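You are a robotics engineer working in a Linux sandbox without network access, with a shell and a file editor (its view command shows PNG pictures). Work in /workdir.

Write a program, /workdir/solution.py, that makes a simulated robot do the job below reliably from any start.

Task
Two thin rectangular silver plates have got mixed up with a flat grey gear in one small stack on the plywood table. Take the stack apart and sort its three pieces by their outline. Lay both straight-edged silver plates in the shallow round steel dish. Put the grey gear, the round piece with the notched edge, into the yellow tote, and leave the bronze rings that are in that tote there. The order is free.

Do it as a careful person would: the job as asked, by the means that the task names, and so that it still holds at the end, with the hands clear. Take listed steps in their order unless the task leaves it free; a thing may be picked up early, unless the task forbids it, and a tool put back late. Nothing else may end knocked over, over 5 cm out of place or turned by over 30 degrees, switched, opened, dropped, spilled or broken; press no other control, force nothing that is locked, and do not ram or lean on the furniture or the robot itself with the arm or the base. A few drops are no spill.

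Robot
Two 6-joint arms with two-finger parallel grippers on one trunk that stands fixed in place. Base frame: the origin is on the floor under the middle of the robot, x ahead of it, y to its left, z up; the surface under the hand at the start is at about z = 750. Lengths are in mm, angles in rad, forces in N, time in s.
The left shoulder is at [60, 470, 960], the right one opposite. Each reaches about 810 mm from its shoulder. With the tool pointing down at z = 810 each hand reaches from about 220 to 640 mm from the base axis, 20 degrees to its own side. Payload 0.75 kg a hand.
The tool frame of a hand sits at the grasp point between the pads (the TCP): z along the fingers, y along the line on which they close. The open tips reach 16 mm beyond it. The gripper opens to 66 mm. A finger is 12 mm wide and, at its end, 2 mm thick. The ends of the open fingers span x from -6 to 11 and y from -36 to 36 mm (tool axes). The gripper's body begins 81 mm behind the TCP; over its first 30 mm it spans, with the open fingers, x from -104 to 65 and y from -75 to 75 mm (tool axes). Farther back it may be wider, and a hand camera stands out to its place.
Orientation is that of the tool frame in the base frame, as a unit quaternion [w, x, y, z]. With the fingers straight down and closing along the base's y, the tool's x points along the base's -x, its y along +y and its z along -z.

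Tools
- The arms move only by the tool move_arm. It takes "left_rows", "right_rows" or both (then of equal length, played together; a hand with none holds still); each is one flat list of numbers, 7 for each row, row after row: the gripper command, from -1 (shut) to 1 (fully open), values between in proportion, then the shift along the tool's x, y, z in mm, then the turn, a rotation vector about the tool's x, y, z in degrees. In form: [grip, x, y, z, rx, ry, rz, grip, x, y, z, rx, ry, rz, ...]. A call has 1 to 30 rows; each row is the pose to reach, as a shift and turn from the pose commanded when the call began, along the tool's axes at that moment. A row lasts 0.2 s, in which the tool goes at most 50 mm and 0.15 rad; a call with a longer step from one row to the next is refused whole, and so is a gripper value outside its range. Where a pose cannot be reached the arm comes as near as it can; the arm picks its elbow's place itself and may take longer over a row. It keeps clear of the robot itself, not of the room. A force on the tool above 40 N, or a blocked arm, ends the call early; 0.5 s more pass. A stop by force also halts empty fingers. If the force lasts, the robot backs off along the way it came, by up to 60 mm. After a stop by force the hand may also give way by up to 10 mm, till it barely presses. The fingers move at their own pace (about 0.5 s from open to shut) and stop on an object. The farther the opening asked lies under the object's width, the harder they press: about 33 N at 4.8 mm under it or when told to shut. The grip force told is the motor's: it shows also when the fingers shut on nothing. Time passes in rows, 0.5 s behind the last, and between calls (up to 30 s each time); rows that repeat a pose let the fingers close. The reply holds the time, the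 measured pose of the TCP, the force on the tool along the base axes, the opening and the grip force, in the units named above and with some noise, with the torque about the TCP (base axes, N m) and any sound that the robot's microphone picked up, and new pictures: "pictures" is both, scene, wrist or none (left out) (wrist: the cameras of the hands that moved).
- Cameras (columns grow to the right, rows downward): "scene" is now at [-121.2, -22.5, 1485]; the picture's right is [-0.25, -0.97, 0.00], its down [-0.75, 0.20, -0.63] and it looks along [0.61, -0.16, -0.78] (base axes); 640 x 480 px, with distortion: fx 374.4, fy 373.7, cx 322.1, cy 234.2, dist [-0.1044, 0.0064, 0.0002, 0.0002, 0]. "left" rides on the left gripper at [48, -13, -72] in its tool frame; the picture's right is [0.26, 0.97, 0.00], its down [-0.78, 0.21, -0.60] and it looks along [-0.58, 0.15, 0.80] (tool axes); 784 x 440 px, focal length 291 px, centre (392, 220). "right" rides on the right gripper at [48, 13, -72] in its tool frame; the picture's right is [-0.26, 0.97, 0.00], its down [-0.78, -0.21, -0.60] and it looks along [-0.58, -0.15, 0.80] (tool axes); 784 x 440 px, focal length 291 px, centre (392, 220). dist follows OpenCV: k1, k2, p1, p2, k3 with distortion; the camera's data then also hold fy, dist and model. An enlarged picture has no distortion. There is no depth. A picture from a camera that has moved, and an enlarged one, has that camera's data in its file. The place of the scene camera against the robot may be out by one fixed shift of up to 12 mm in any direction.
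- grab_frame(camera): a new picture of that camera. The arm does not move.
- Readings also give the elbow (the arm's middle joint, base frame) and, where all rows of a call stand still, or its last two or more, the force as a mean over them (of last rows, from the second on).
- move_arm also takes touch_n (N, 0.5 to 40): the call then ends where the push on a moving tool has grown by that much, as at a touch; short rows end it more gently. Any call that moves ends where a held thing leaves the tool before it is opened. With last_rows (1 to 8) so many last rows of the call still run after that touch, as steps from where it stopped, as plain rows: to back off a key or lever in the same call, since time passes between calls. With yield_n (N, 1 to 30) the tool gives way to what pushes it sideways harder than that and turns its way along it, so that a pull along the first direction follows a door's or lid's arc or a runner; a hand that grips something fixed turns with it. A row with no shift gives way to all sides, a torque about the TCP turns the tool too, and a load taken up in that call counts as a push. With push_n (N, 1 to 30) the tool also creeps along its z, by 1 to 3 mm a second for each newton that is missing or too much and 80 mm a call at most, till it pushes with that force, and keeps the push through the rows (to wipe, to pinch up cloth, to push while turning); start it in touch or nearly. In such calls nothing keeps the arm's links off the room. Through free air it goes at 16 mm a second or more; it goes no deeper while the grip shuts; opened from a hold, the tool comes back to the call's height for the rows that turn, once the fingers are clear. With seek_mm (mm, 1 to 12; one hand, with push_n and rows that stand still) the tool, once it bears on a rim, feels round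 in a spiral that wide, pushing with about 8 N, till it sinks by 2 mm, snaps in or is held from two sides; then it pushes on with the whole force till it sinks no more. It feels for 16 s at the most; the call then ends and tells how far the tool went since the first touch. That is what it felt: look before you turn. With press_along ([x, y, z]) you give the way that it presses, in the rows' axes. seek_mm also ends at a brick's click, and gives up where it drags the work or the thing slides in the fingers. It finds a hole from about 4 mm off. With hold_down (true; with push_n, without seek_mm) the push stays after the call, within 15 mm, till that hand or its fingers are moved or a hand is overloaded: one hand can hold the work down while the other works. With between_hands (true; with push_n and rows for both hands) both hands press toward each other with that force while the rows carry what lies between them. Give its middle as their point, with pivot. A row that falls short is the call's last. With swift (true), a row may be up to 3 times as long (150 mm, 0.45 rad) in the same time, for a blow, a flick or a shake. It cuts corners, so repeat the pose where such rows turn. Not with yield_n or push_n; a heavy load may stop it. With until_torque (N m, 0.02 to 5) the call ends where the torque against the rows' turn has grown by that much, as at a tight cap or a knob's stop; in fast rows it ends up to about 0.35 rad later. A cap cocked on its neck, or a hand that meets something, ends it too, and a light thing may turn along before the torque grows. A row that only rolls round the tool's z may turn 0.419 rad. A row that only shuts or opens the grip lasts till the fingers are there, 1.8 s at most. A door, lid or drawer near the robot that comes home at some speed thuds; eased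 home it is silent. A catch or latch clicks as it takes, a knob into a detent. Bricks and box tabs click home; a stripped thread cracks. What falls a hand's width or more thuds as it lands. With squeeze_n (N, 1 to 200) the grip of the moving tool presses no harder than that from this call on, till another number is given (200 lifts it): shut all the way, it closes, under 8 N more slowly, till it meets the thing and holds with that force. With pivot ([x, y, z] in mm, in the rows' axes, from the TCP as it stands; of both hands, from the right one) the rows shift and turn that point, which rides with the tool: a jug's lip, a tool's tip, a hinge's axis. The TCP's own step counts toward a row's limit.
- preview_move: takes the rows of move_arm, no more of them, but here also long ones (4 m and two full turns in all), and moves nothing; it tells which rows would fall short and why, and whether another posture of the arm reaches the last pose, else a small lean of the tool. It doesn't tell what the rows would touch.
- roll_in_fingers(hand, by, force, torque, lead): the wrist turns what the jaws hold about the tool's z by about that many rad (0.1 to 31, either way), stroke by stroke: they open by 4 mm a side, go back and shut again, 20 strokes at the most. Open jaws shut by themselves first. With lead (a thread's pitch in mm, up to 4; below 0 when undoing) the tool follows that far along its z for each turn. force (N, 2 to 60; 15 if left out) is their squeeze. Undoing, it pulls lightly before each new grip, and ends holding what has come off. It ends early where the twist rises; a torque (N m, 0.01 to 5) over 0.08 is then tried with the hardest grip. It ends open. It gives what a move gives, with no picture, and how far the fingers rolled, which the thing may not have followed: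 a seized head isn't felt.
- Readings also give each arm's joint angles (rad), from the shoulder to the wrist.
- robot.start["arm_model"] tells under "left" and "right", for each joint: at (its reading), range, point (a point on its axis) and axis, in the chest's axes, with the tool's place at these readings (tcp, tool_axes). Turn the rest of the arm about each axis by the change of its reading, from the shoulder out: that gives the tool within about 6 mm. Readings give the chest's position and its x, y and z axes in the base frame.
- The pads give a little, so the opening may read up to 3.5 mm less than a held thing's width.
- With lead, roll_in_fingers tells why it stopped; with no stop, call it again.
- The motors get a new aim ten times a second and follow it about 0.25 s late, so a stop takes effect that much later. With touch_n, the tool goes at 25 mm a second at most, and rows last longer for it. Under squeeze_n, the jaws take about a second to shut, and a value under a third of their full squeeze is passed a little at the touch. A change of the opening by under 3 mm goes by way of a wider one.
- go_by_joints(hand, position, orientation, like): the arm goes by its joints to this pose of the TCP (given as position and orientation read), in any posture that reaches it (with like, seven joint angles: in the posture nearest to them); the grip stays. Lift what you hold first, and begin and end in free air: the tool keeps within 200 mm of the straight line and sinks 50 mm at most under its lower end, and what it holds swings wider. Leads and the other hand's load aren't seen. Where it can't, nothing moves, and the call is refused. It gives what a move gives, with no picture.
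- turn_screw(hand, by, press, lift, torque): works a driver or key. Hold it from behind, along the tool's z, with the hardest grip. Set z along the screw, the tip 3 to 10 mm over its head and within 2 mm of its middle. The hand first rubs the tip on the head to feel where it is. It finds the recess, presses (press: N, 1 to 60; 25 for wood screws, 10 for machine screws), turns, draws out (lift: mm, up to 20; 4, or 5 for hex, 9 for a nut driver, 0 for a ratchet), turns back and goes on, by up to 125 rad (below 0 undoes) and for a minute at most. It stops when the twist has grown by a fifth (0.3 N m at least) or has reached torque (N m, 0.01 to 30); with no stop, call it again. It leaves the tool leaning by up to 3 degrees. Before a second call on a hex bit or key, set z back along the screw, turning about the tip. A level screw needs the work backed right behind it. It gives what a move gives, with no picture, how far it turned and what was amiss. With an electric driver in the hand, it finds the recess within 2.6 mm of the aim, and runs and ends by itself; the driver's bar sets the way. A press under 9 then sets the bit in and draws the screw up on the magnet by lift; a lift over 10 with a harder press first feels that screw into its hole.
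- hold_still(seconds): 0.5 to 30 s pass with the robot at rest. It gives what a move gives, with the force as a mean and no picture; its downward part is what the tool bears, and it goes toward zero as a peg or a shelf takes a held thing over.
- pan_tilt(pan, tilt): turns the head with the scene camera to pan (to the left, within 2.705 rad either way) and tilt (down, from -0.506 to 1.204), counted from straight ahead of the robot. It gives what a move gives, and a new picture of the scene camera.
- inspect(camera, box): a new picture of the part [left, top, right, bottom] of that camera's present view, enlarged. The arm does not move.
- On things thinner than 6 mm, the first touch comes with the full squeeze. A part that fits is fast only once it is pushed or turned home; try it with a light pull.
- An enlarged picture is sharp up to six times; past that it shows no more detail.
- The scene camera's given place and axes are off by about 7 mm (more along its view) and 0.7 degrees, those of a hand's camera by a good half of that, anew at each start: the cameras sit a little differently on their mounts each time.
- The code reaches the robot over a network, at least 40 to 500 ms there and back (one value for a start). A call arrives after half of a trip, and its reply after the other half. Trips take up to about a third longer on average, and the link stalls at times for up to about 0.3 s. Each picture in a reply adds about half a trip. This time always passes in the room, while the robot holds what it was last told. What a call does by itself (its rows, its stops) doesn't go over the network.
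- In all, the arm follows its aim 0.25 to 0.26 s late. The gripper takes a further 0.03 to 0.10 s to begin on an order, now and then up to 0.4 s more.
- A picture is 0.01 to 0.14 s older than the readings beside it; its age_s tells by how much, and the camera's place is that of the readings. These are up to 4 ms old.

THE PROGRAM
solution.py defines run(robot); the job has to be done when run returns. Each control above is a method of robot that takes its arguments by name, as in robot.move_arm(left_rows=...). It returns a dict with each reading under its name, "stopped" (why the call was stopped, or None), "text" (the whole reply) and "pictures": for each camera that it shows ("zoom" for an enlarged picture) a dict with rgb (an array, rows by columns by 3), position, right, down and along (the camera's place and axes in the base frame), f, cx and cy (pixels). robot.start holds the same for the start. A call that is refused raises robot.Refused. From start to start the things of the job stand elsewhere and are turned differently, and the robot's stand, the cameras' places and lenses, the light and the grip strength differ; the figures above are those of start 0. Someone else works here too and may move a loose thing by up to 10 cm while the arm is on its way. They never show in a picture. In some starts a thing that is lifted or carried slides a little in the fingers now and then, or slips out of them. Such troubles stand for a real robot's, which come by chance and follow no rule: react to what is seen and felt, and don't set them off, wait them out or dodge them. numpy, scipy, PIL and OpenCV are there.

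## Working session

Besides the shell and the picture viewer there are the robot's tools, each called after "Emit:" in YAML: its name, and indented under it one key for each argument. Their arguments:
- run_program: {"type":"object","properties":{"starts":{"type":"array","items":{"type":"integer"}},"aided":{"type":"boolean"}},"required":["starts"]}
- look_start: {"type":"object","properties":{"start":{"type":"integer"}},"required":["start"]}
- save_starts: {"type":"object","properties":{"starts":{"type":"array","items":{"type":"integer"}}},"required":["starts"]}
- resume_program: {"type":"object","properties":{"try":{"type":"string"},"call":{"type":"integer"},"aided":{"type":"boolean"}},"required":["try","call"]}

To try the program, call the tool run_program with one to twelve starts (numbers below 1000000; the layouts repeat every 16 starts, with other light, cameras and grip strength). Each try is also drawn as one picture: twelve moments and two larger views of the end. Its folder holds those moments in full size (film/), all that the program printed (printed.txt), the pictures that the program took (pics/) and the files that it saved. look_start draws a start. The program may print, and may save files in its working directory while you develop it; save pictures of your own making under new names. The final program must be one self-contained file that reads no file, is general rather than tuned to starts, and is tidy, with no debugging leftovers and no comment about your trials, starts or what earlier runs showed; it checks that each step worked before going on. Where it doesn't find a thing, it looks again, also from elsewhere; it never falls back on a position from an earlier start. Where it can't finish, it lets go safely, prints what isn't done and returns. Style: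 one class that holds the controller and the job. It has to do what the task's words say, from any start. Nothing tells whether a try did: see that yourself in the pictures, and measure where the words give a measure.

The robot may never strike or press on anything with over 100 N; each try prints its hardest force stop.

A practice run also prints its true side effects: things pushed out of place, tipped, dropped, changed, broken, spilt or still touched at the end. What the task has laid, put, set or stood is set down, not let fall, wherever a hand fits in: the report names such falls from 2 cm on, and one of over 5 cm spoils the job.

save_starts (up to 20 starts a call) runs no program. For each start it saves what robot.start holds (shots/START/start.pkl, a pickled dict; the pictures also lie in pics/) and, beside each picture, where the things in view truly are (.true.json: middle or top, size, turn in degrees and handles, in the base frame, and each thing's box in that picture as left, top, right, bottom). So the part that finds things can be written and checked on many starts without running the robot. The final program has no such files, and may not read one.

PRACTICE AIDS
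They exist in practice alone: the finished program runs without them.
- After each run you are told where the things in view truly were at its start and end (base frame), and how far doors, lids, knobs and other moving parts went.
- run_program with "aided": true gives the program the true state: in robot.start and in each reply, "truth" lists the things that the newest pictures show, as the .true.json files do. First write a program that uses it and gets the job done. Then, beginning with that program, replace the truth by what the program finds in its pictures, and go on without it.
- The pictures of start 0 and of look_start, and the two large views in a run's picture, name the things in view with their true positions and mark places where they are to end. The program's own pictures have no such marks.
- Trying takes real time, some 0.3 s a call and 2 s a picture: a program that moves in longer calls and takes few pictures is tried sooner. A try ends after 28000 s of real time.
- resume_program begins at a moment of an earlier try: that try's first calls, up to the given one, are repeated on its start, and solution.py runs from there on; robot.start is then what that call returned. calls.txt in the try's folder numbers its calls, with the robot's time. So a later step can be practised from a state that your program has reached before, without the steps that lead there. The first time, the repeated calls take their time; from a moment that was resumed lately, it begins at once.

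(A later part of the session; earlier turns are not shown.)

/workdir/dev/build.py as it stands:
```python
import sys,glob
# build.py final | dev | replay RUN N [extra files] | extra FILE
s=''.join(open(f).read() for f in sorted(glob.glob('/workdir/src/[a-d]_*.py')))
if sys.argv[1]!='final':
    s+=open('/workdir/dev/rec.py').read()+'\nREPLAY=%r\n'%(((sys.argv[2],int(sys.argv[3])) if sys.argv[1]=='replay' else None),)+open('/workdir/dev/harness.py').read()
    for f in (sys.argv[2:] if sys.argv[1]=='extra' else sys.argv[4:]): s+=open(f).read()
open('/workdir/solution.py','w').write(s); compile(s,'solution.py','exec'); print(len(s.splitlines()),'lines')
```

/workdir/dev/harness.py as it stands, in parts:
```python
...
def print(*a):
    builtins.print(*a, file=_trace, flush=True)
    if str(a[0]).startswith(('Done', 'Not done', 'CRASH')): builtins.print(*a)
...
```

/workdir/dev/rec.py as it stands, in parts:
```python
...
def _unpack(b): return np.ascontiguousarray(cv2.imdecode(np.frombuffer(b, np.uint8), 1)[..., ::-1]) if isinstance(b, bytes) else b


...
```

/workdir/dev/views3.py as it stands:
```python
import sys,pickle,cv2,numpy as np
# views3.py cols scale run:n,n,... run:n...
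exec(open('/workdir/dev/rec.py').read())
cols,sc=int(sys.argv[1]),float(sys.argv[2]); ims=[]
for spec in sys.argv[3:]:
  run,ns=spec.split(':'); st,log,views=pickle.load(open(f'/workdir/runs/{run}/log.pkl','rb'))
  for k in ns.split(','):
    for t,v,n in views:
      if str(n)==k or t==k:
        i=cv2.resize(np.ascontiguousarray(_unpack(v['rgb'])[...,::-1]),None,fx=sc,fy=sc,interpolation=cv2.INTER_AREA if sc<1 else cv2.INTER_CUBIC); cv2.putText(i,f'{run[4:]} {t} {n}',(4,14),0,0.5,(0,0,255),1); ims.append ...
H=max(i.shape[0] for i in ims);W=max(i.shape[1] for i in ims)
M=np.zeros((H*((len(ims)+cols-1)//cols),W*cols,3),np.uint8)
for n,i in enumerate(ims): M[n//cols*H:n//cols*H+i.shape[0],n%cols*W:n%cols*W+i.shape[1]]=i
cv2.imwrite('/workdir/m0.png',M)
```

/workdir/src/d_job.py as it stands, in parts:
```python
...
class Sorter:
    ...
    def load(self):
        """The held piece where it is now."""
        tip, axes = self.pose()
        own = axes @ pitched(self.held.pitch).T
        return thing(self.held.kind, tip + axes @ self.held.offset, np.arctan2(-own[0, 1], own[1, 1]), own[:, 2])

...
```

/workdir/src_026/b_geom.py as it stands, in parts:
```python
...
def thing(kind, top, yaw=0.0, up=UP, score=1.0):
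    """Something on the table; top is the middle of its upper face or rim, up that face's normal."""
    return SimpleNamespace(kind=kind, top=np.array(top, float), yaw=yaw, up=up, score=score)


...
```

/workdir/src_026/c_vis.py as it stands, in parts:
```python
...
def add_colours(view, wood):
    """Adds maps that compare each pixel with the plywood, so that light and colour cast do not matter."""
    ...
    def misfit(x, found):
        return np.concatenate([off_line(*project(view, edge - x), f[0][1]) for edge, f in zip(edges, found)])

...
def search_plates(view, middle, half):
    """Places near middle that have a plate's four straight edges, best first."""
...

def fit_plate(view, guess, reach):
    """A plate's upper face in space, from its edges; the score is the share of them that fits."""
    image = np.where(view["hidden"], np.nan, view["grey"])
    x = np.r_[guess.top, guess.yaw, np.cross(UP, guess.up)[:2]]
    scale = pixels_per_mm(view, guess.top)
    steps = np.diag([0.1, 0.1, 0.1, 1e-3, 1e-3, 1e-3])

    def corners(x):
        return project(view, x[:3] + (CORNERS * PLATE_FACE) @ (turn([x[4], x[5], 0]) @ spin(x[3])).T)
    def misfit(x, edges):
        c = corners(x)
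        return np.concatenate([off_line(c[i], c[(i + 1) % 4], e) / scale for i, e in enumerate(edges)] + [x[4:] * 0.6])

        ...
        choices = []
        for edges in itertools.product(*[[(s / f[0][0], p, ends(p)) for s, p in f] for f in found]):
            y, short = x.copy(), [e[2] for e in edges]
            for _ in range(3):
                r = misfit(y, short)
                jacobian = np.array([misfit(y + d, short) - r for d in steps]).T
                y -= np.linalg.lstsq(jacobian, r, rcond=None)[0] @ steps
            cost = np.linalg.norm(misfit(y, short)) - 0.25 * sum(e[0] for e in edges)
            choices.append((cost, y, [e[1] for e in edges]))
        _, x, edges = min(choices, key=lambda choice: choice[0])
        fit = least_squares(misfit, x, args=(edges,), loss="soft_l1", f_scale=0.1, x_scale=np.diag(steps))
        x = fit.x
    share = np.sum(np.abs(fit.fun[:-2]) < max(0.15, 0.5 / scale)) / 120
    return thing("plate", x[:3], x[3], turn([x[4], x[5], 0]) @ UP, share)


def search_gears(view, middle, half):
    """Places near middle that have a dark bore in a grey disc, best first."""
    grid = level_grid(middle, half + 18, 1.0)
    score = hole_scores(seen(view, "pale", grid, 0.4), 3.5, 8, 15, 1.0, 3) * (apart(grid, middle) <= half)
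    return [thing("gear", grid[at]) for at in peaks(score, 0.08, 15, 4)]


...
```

```bash
cd /workdir; grep -a -B3 'Trying' runs/027_start140/trace.txt | tail -4 | cut -c1-220; n=$(grep -a -B1 'Trying' runs/027_start140/trace.txt | grep -a hand_pieces | tail -1 | sed 's/.*#\([0-9]*\) .*/\1/'); python3 dev/views3.py 3 0.6 027_start139:92,103,105 027_start140:13,24,$n
```

```text
 166.7 #90 plan_grasp [left, <plate [337.5  40.8 754.5] y-0 t0 s1.00>] -> <plan c3.2 [362.5  40.8 748. ] y180 t0 opening=52.00 pitch=0.00 room=18.75> 
 170.3 #91 move [[362.5  40.8 791. ], A, 8] -> None err [-0.5  1.4 -1.8] F [-1.7, 1.6, 4.6] o 51.8
 170.3 #92 hand_pieces [[337.5  40.8 754.5], 20, [<plate [337.5  40.8 754.5] y-0 t0 s1.00>]] -> [] 
Trying again: the plate is not where it was
```

View /workdir/m0.png

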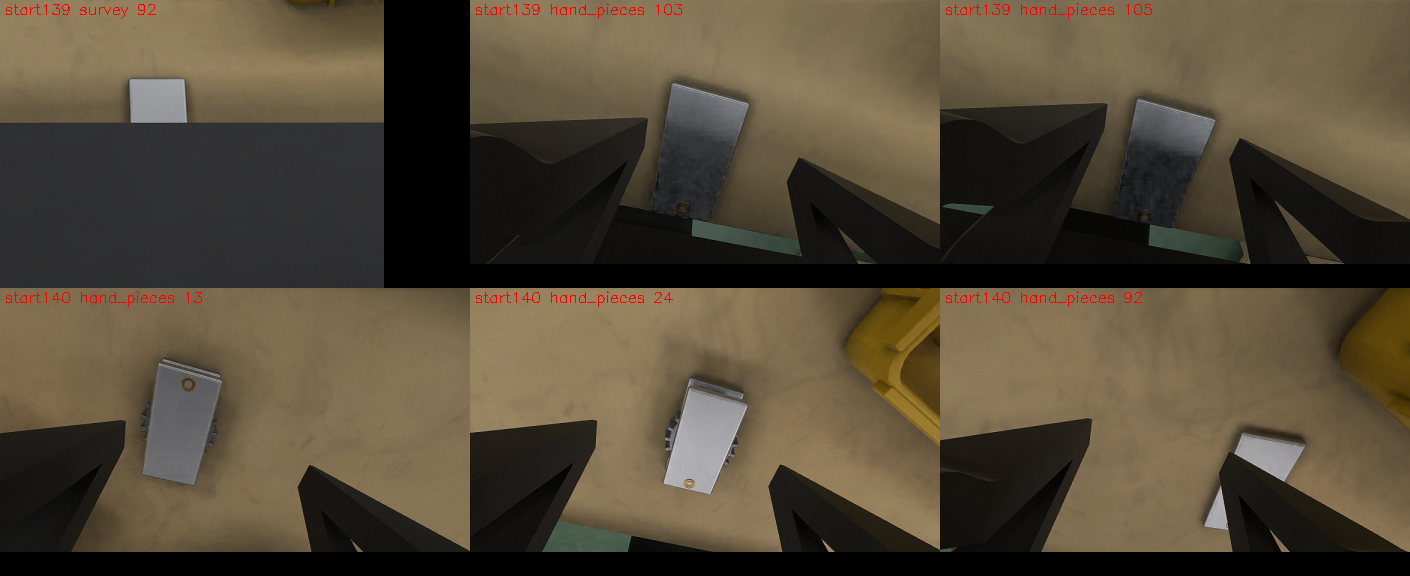

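```bash
cd /workdir; cat dev/lib.py; grep -a 'calibrate' runs/027_start140/trace.txt | head -3; cat > /tmp/t1.py <<'E'
import pickle,glob,sys
import numpy as np
exec(''.join(open(f).read() for f in sorted(glob.glob('/workdir/src/[a-d]_*.py')))); exec(open('/workdir/dev/rec.py').read())
np.set_printoptions(precision=2,suppress=True,linewidth=200)
st,log,views=pickle.load(open('/workdir/runs/027_start140/log.pkl','rb'))
wood=None
for t,v,n in views:
    if n in (12,13):
        v={**v,'rgb':_unpack(v['rgb'])}; add_colours(v,wood); wood=v['wood']; print(n,t,wood,v['eye'])
g=thing('plate',[343.5,56.8,764.])
v=[{**v,'rgb':_unpack(v['rgb'])} for t,v,n in views if n==13][0]; add_colours(v,wood)
for c in [g]+search_plates(v,g.top,45):
    f=fit_plate(v,c,5); print(c.top,np.degrees(c.yaw),c.score,'->',f and (f.top,np.degrees(f.yaw),f.up,f.score))
cv2.imwrite('/workdir/m0.png',np.hstack([v['rgb'][...,::-1],cv2.cvtColor(np.clip(128+v['grey']*300,0,255).astype(np.uint8)*~v['hidden'],cv2.COLOR_GRAY2BGR)]))
E
python3 /tmp/t1.py
```

```text
import sys,pickle,glob,os,time,cv2,numpy as np
np.set_printoptions(precision=1,suppress=True,linewidth=220)
for f in sorted(glob.glob('/workdir/src/[a-d]_*.py')): exec(open(f).read())
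exec(open('/workdir/dev/rec.py').read())
def things(r):
    t=r.get('truth'); return (t['things'] if isinstance(t,dict) else t) or []
def views_of(runs,tags):
    for run in runs:
        st,log,views=pickle.load(open(f'/workdir/runs/{run}/log.pkl','rb')); wood={}
        for t,v,n in views:
            cam=log[n-1][1].get('camera'); use=any(t==x or (x.endswith('*') and t.startswith(x[:-1])) for x in tags)
            if use or cam not in wood: v=add_colours({**v,'rgb':_unpack(v['rgb'])},wood.get(cam)); wood[cam]=v['wood']
            if use: yield run,t,n,v,things(log[n-1][2])
OLD=['006_start0','006_start3','006_start9','007_start13','007_start5','007_start14','007_start4','007_start7','007_start11','007_start2']
def top_of(t): return np.r_[t['centre'][:2],t['foot_top_z'][1]]
def view_at(run,n):
    st,log,views=pickle.load(open(f'/workdir/runs/{run}/log.pkl','rb')); cam=log[n-1][1].get('camera'); wood=None
    mine=[(v,k) for t,v,k in views if log[k-1][1].get('camera')==cam and k<=n]
    for v,k in mine[:1]+mine[-2:]: v=add_colours({**v,'rgb':_unpack(v['rgb'])},wood); wood=v['wood']
    return v,things(log[n-1][2])
  19.5 #12 calibrate [] -> None [-1.2 -2.   0.6] True
 101.0 #57 calibrate [] -> None [-0.7  0.3  2.8] True
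12 calibrate 0.6739851236343384 [272.9  43.3 928.8]
13 hand_pieces 0.6749258041381836 [274.13  41.17 928.15]
[343.5  56.8 764. ] 0.0 1.0 -> (array([346.52,  59.95, 761.95]), np.float64(-0.5901178894116874), array([-0.3 ,  0.12,  0.95]), np.float64(0.2916666666666667))
[353.9  38.4 764. ] 0.0 0.5785360336303711 -> (array([347.49,  38.09, 779.53]), np.float64(1.4263475127637013), array([ 0.25, -0.02,  0.97]), np.float64(0.55))
```

View /workdir/m0.png

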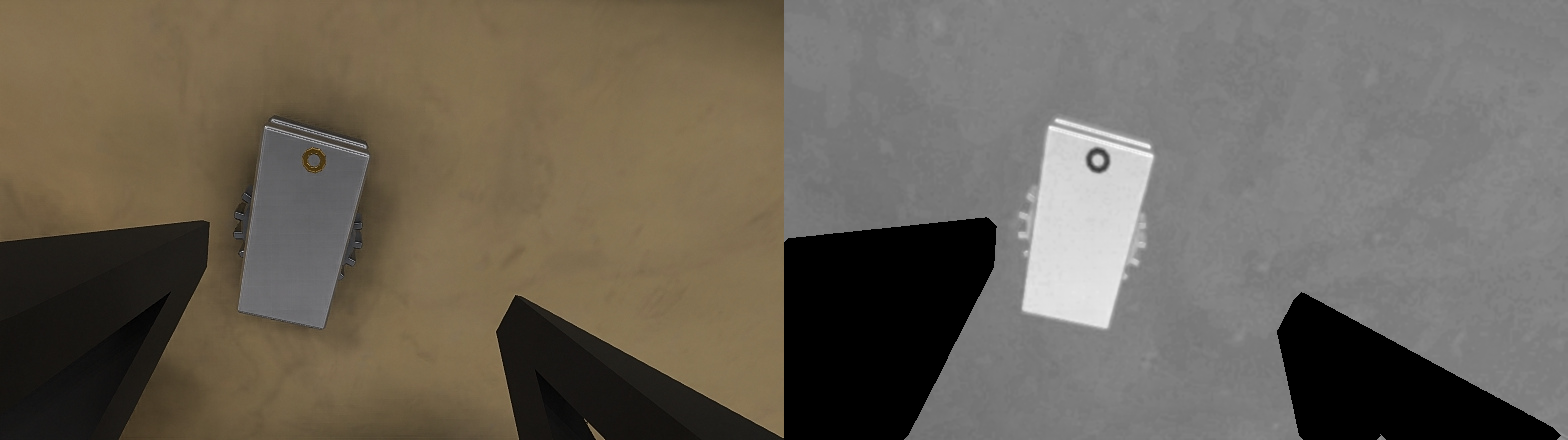

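```bash
cd /workdir; ls dev; cat >> /tmp/t1.py <<'E'
src=open('/workdir/src/c_vis.py').read(); a=src.index('def fit_plate'); b=src.index('def search_gears')
exec(src[a:b].replace("choices.append((cost,","print('  ',round(cost,2),round(np.linalg.norm(misfit(y, short)),2),np.array([e[0] for e in edges]),[len(e[1]) for e in edges],y);choices.append((cost,"))
fit_plate(v,search_plates(v,g.top,45)[0],5)
E
python3 /tmp/t1.py | tail -22
```

```text
arm.py
base.py
build.py
chaos.py
chaos2.py
collect.py
core.py
exp1.py
exp2.py
g1.py
g2.py
gears.pkl
harness.py
kin.py
lib.py
lsv.py
maps.py
mkgear.py
mont.py
rec.py
slips.py
stop.py
t1.py
t10.py
t11.py
t12.py
t13.py
t14.py
t15.py
t16.py
t17.py
t18.py
t19.py
t2.py
t20.py
t3.py
t4.py
t5.py
t6.py
t7.py
t8.py
t9.py
tips.py
tr.sh
views.py
views2.py
views3.py
vis.py
12 calibrate 0.6739851236343384 [272.9  43.3 928.8]
13 hand_pieces 0.6749258041381836 [274.13  41.17 928.15]
[343.5  56.8 764. ] 0.0 1.0 -> (array([346.52,  59.95, 761.95]), np.float64(-0.5901178894116874), array([-0.3 ,  0.12,  0.95]), np.float64(0.2916666666666667))
[353.9  38.4 764. ] 0.0 0.5785360336303711 -> (array([347.49,  38.09, 779.53]), np.float64(1.4263475127637013), array([ 0.25, -0.02,  0.97]), np.float64(0.55))
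   0.07 1.07 [1. 1. 1. 1.] [30, 5, 30, 30] [351.89  38.81 769.81  -0.01  -0.01   0.18]
   -0.51 0.35 [1.   1.   0.43 1.  ] [30, 5, 13, 30] [348.01  38.12 778.83   0.02   0.02   0.26]
   0.04 0.93 [1.   0.54 1.   1.  ] [30, 16, 30, 30] [347.75  38.75 771.35  -0.01   0.04   0.06]
   0.27 1.01 [1.   0.54 0.43 1.  ] [30, 16, 13, 30] [344.06  37.97 780.7    0.02   0.09   0.17]
   -0.67 0.33 [1. 1. 1. 1.] [30, 5, 14, 30] [347.55  38.1  779.29   0.02   0.03   0.25]
```

```bash
cd /workdir; for d in runs/01[358]_* runs/027_* runs/00[89]_* runs/01[0-2]_*; do [ -f $d/trace.txt ] && grep -a -A12 'gear slipped' $d/trace.txt | grep -a 'survey' | sed "s/.*<tote \[\([^]]*\)\].*<gear \[\([^]]*\)\].*/$(basename $d) tote \1 gear \2/" | cut -c1-120; done; echo; for b in 013 015 018 027; do echo $b $(cat runs/${b}_*/trace.txt | grep -ac 'slipped') slips in $(grep -al slipped runs/${b}_*/trace.txt | wc -l) starts; done
```

```text
015_start122 tote  493.3 -249.5  800.  gear 374.5 -99.3 764. 
015_start122 tote  493.3 -249.4  800.  gear  375.6 -102.4  764. 
018_start128 tote  484.3 -193.3  800.  gear 281.3 -57.7 764. 
027_start142 tote  457.3 -136.9  800.  gear 289.6   7.9 764. 
012_start0 tote  496.5 -189.5  800.  gear  435.7 -143.   762. 
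012_start12 tote  455.5 -138.1  800.  gear 338.5  22.1 764. 
012_start12 tote  455.5 -138.2  800.  gear 366.1 -14.7 764. 
 144.4 #101 survey [] -> None [<dish [475.6 242.8 792. ] y0 t0 s0.87>, <tote [600.  -59.6 800. ] y-67 t0 s1.21>, <plate 
 175.6 #97 survey [] -> None [<dish [345.5 226.2 792. ] y0 t0 s0.87>, <tote [548.3 -23.7 800. ] y-36 t0 s1.20>, <plate [
012_start4 tote  372.4 -134.2  800.  gear 361.  -88.8 762. 
012_start6 tote  441.3 -234.4  800.  gear 328.  -99.8 764. 
 229.0 #154 survey [] -> None [<dish [435.4 101.8 792. ] y0 t0 s0.86>, <tote [ 441.3 -234.4  800. ] y17 t0 s1.14>, <plat
012_start7 tote  573.8 -198.4  800.  gear  568.4 -162.8  762. 
 119.3 #64 survey [] -> None [<dish [416.8 156.  792. ] y0 t0 s0.87>, <tote [ 569.5 -107.4  800. ] y-46 t0 s1.21>, <plat

013 2 slips in 2 starts
015 6 slips in 1 starts
018 3 slips in 2 starts
027 7 slips in 4 starts
```

```bash
cd /workdir && python3 dev/build.py final && wc -l solution.py && awk 'length>120' solution.py | wc -l && grep -n "open(\|truth\|trace\|imwrite\|pickle\|harness" solution.py; python3 -m pyflakes solution.py 2>&1 | head; sed -n 1,330p solution.py
```

```text
1326 lines
1326 solution.py
0
python3.13: No module named pyflakes
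"""Sorts a stack of two plates and a gear: the plates into the steel dish, the gear into the yellow tote.

The scene camera tells what lies where. The hand camera then measures each piece and each container
just before the fingers go down. Lengths are in mm, angles in rad.
"""
import itertools
from types import SimpleNamespace

import cv2
import numpy as np
from scipy import ndimage as ndi
from scipy.optimize import least_squares, minimize
from scipy.spatial.transform import Rotation

HANDS = ("left", "right")
JOINTS = [0, 1, 3, 4, 5, 6]
UP = np.array([0.0, 0.0, 1.0])
DOWN = np.diag([-1.0, 1.0, -1.0])
TIP = np.array([1.35, 0.0, 16.0])
OPEN = 66.0
HAND_LENGTH = 216.0
HOVER = 840.0
TABLE = 750.0
CORNERS = np.array([[1, 1, 0], [-1, 1, 0], [-1, -1, 0], [1, -1, 0]]) / 2
PLATE_FACE = np.array([68.0, 34.6, 0.0])
GEAR_RADII = np.array([20.3, 23.6])
GEAR_BORE = 4.9

# Each kind is a rounded rectangle: half sides of its core, radius round that, height.
SHAPES = {"plate": (35, 18, 0, 5), "gear": (0, 0, 24, 12), "ring": (0, 0, 14, 12), "dish": (0, 0, 75, 42),
          "tote": (70, 95, 6, 50), "other": (0, 0, 32, 45), "deck": (200, 600, 0, 80)}
# Containers: thickness of the wall at the rim, its inward slope, height of the floor.
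HOLLOWS = {"dish": (3, 0.43, 13.5), "tote": (6, 0.06, 4)}
WALLS = ("dish", "tote", "deck", "other")
HOMES = {"plate": "dish", "gear": "tote"}
COUNTS = {"plate": 2, "gear": 1}
WIDTHS = {"plate": (31.5, 38.0), "gear": (39.0, 49.5)}
GRIP_DEPTHS = {"plate": 9.5, "gear": 11.0}
IMPOSSIBLE = 100.0
FAIR = {"plate": 0.55, "gear": 0.35}
SURE = {"plate": 0.68, "gear": 0.45}
SPANS = {"dish": 58, "tote": 88}
SLIDE = 42.0
ROUNDS = 20
TRIES = 4


# ---- geometry

def turn(vector):
    return cv2.Rodrigues(np.asarray(vector, float))[0]


def turns(vectors):
    return Rotation.from_rotvec(vectors).as_matrix()


def turn_of(matrix):
    return Rotation.from_matrix(matrix).as_rotvec()


def spin(angle):
    return turn([0.0, 0.0, angle])


def wrap(angle):
    return (angle + np.pi) % (2 * np.pi) - np.pi


def unit(v):
    return v / np.linalg.norm(v, axis=-1, keepdims=True)


def apart(a, b):
    """The distance between points as seen from above."""
    return np.linalg.norm((np.asarray(a) - b)[..., :2], axis=-1)


def circle(count):
    angles = np.arange(count) * 2 * np.pi / count
    return np.stack([np.cos(angles), np.sin(angles), np.zeros(count)], -1)


def level_grid(middle, half, step):
    s = np.arange(-round(half / step), round(half / step) + 1) * step
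    return np.asarray(middle, float) + np.stack(np.broadcast_arrays(s[:, None], s, 0.0), -1)


def thing(kind, top, yaw=0.0, up=UP, score=1.0):
    """Something on the table; top is the middle of its upper face or rim, up that face's normal."""
    return SimpleNamespace(kind=kind, top=np.array(top, float), yaw=yaw, up=up, score=score)


def floor_of(container):
    return container.top[2] - SHAPES[container.kind][3] + HOLLOWS[container.kind][2]


def axes_of(item):
    across = np.cross(UP, item.up)
    return turn(across / np.sinc(np.arcsin(min(np.linalg.norm(across), 1)) / np.pi)) @ spin(item.yaw)


def outside(item, points):
    """How far the points lie outside the thing's outline as seen from above; negative within."""
    *half, radius, _ = SHAPES[item.kind]
    d = np.abs((points - item.top) @ spin(item.yaw))[..., :2] - half
    return np.linalg.norm(np.maximum(d, 0), axis=-1) + np.minimum(d.max(-1), 0) - radius


def holds(container, item):
    return outside(container, item.top) < -8 and item.top[2] < container.top[2] - 2


def clearance(items, points):
    """The least gap between the things and each set of points; a set belongs on its lowest point's side of a wall."""
    least, lowest = np.full(points.shape[:-2], 30.0), points[..., 2].argmin(-1)[..., None]
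    for item in items:
        side, above = outside(item, points), points[..., 2] - item.top[2]
        if item.kind in HOLLOWS:
            wall, slope, _ = HOLLOWS[item.kind]
            side = np.where(np.take_along_axis(side, lowest, -1) > 0, side, slope * np.minimum(above, 0) - side - wall)
        least = np.minimum(least, np.maximum(side, above).min(-1))
    return least


def gripper_points(openings):
    """Corners of the fingers and of the gripper's body in tool axes, from the point between the tips."""
    points = [(x, y, -97) for x in (-104, -20, 65) for y in (-75, 0, 75)]
    for opening, side, h in itertools.product(openings, (-1, 1), (0, 6, 12, 20, 28, 36, 45, 55, 67, 80)):
        thick = 1.6 + 0.36 * h if h < 45 else 40
        points += [(x, side * (opening / 2 + y), -h) for x in (-5 - 0.19 * h, 0, 5 + 0.22 * h) for y in (0, thick)]
    return np.array(points, float)


def body_points(kind):
    """Points on the underside of a piece in its own axes, from the middle of its upper face."""
    *half, radius, height = SHAPES[kind]
    ways = circle(24)
    rim = np.clip(ways * 50, [-half[0], -half[1], 0], [*half, 0]) + ways * radius
    return np.vstack([rim, rim[::3] / 2]) - UP * height


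def hull_of(piece):
    """Points on the upper face and on the underside of a piece."""
    below = body_points(piece.kind)
    return piece.top + np.vstack([below * [1, 1, 0], below]) @ axes_of(piece).T


def lies_on(upper, lower):
    face = np.split(hull_of(upper), 2)[0]
    over = face[outside(lower, face) < -1]
    return len(over) > 0 and np.mean((over - lower.top) @ lower.up) > 2


# ---- the arms

def forward(arm, q):
    """The pose of the TCP and its Jacobian at these joint angles."""
    rotation, shift, axes, points = np.eye(3), np.zeros(3), [], []
    for axis, point, angle in zip(arm.axis, arm.point, q - arm.at):
        axes.append(rotation @ axis)
        points.append(rotation @ point + shift)
        joint = turn(axis * angle)
        rotation, shift = rotation @ joint, shift + rotation @ (point - joint @ point)
    tcp = rotation @ arm.tcp + shift
    return tcp, rotation @ arm.tool, np.hstack([np.cross(axes, tcp - np.array(points)), axes]).T


def inverse(arm, position, axes, q):
    q = np.array(q, float)
    for _ in range(40):
        p, a, jacobian = forward(arm, q)
        error = np.r_[position - p, turn_of(axes @ a.T)]
        if np.abs(error * [1, 1, 1, 500, 500, 500]).max() < 0.03:
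            return q
        step = np.linalg.lstsq(jacobian, error, rcond=None)[0]
        q += step / max(1, np.abs(step).max() / 0.3)
    raise RuntimeError("a pose is out of reach")


def heading(arm, points):
    d = points - arm.shoulder
    return np.arctan2(d[..., 1], d[..., 0])


def yaw_of(arm, tips, axes):
    """The hand's turn about the vertical, counted so that the wrist need not roll past its stop."""
    ahead = heading(arm, tips)
    return ahead + wrap(np.arctan2(-axes[..., 0, 1], axes[..., 1, 1]) - ahead)


def pitched(angles):
    """Hand axes with the fingers swung forward, away from the camera, about the line on which they close."""
    return turns(np.multiply.outer(angles, [0, -1, 0])) @ DOWN


def leaning(arm, points, angles):
    """Turns about the points that bring the wrist toward the shoulder."""
    return turns(np.cross(unit((points - arm.shoulder) * [1, 1, 0]), UP) * np.asarray(angles)[..., None])


def lean_needed(arm, points):
    return np.arcsin(np.clip((apart(points, arm.shoulder) - 560) / HAND_LENGTH, 0, 1))


def strain(arm, tips, axes):
    """The cost of hand poses; it grows toward full stretch and toward the end of the wrist's roll."""
    stretch = np.linalg.norm(tips + 70 * UP - HAND_LENGTH * axes[..., 2] - arm.shoulder, axis=-1)
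    roll = np.abs(yaw_of(arm, tips, axes) - heading(arm, tips))
    return ((np.maximum(stretch - 555, 0) / 15) ** 2 + (roll / 1.6) ** 2
            + 2 * IMPOSSIBLE * ((stretch > 590) | (stretch < 220) | (roll > 2.7)))


def within_reach(arm, tip, axes):
    """The nearest point at the same height that the fingertips reach at ease."""
    wrist = tip - HAND_LENGTH * axes[:, 2] - arm.shoulder
    return tip - unit(wrist * [1, 1, 0]) * max(apart(wrist, 0) - np.sqrt(583 ** 2 - wrist[2] ** 2), 0)


def crowding(items, points, weight):
    """The cost of coming near things with each set of points; walls may not be touched at all."""
    walls = clearance([item for item in items if item.kind in WALLS], points)
    small = clearance([item for item in items if item.kind not in WALLS], points)
    return 4 * np.exp(-np.maximum(walls, -9) / 3.5) + IMPOSSIBLE * (walls < -4) + weight / (1 + np.exp(small / 1.5))


def screening(containers, eyes, point):
    """The cost of looking at a point from each of these places closely past a container's rim."""
    cost = np.zeros(len(eyes))
    for container in (container for container in containers if container.top[2] > point[2]):
        crossing = point + (eyes - point) * (container.top[2] - point[2]) / (eyes[:, 2:] - point[2])
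        cost += 0.4 * np.clip(24 - np.sign(outside(container, point)) * outside(container, crossing), 0, 30)
    return cost


def unlike(tips, axes, tip, own_axes):
    """How much hand poses differ from one pose; a shift along the fingers does not count."""
    aside = np.linalg.norm(np.cross(tips - tip, axes[..., 2]), axis=-1)
    return 4 * np.linalg.norm(axes - own_axes, axis=(-2, -1)) + aside / 20


def combinations(*choices):
    return [grid.ravel() for grid in np.meshgrid(*choices, indexing="ij")]


# ---- pictures

def view_of(picture):
    return dict(rgb=picture["rgb"], f=picture["f"], centre=np.array([picture["cx"], picture["cy"]]),
                eye=np.array(picture["position"]), axes=np.array([picture[k] for k in ("right", "down", "along")]))


def project(view, points):
    c = (np.asarray(points, float) - view["eye"]) @ view["axes"].T
    return c[..., :2] / np.maximum(c[..., 2:], 1e-3) * view["f"] + view["centre"]


def at_height(view, points, z):
    """Where the camera's rays through the points reach the height z."""
    rays = points - view["eye"]
    return view["eye"] + rays * (z - view["eye"][2]) / rays[..., 2:]


def pixels_per_mm(view, point):
    return view["f"] / max((point - view["eye"]) @ view["axes"][2], 10)


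def sample(image, pixels):
    return ndi.map_coordinates(image, [pixels[..., 1], pixels[..., 0]], order=1, cval=np.nan)


def seen(view, name, points, blur=0.0):
    """One of the view's maps at these points, blurred by so many mm; NaN where they are hidden."""
    sigma = blur * pixels_per_mm(view, points.reshape(-1, 3).mean(0))
    image = cv2.GaussianBlur(view[name], (0, 0), sigma) if sigma > 0.5 else view[name]
    return sample(np.where(view["hidden"], np.nan, image), project(view, points))


def add_colours(view, wood):
    """Adds maps that compare each pixel with the plywood, so that light and colour cast do not matter."""
    rgb = cv2.GaussianBlur(view["rgb"].astype(np.float32), (0, 0), 0.8)
    warm = (rgb[..., 0] + rgb[..., 1]) / 2
    ratio = (rgb[..., 2] + 1) / (warm + 1)
    low, high = (0.45, 0.84) if wood is None else (wood - 0.07, wood + 0.07)
    woody = (ratio > low) & (ratio < high) & (warm > 45) & (rgb[..., 0] > 0.92 * rgb[..., 1])
    if woody.mean() > 0.1:
        wood = float(np.median(ratio[woody]))
    level = np.median(warm[woody]) if woody.mean() > 0.05 else max(np.percentile(warm, 70), 45)
    usual = wood or 0.65
    view.update(wood=wood, blue=ratio / usual, light=warm / level, grey=(rgb[..., 2] - usual * warm) / level,
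                pale=np.maximum(rgb[..., 2] - 0.55 * usual * warm, 0) / level)
    dark = (view["light"] < 0.33) & (view["blue"] > 0.75)
    parts, _ = ndi.label(ndi.binary_opening(dark, iterations=4))
    border = np.concatenate([parts[5], parts[-6], parts[:, 5], parts[:, -6]])
    view["hidden"] = ndi.binary_dilation(np.isin(parts, border[border > 0]), iterations=4)
    return view


def hide(view, points):
    """The view without what lies behind the hull of these points."""
    mask = view["hidden"].astype(np.uint8)
    hull = cv2.convexHull(np.rint(project(view, points)).astype(np.int32))
    return {**view, "hidden": cv2.fillConvexPoly(mask, hull, 1) > 0}


def peaks(score, least, spacing, most):
    """Indices of the highest local maxima of a map."""
    found = np.argwhere((score == ndi.maximum_filter(score, int(spacing))) & (score > least))
    return sorted(map(tuple, found), key=lambda at: -score[at])[:most]


def band(inner, outer, step, sector=None):
    """A kernel that takes the mean over an annulus, or over its part toward a direction."""
    offsets = level_grid([0, 0, 0], outer, step)
    radius = apart(offsets, 0)
    kernel = (radius >= inner) & (radius <= outer)
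    if sector is not None:
        kernel &= offsets @ sector > 0.9 * radius
    return kernel / kernel.sum()


def hole_scores(plan, hole, inner, outer, step, spare=0):
    """For each point, how much darker it is than a ring round it; so many eighths of that may be dark too."""
    known = np.isfinite(plan)
    plan = np.where(known, plan, 0).astype(np.float32)
    sectors = np.sort([cv2.filter2D(plan, -1, band(inner, outer, step, way)) for way in circle(8)], 0)
    ring = sectors[:spare + 1].mean(0)
    middle = cv2.filter2D(np.where(known, plan, 3).astype(np.float32), -1, band(0, hole, step))
    return np.clip((ring - middle) / (np.abs(ring) + 0.1), 0, 1)
```

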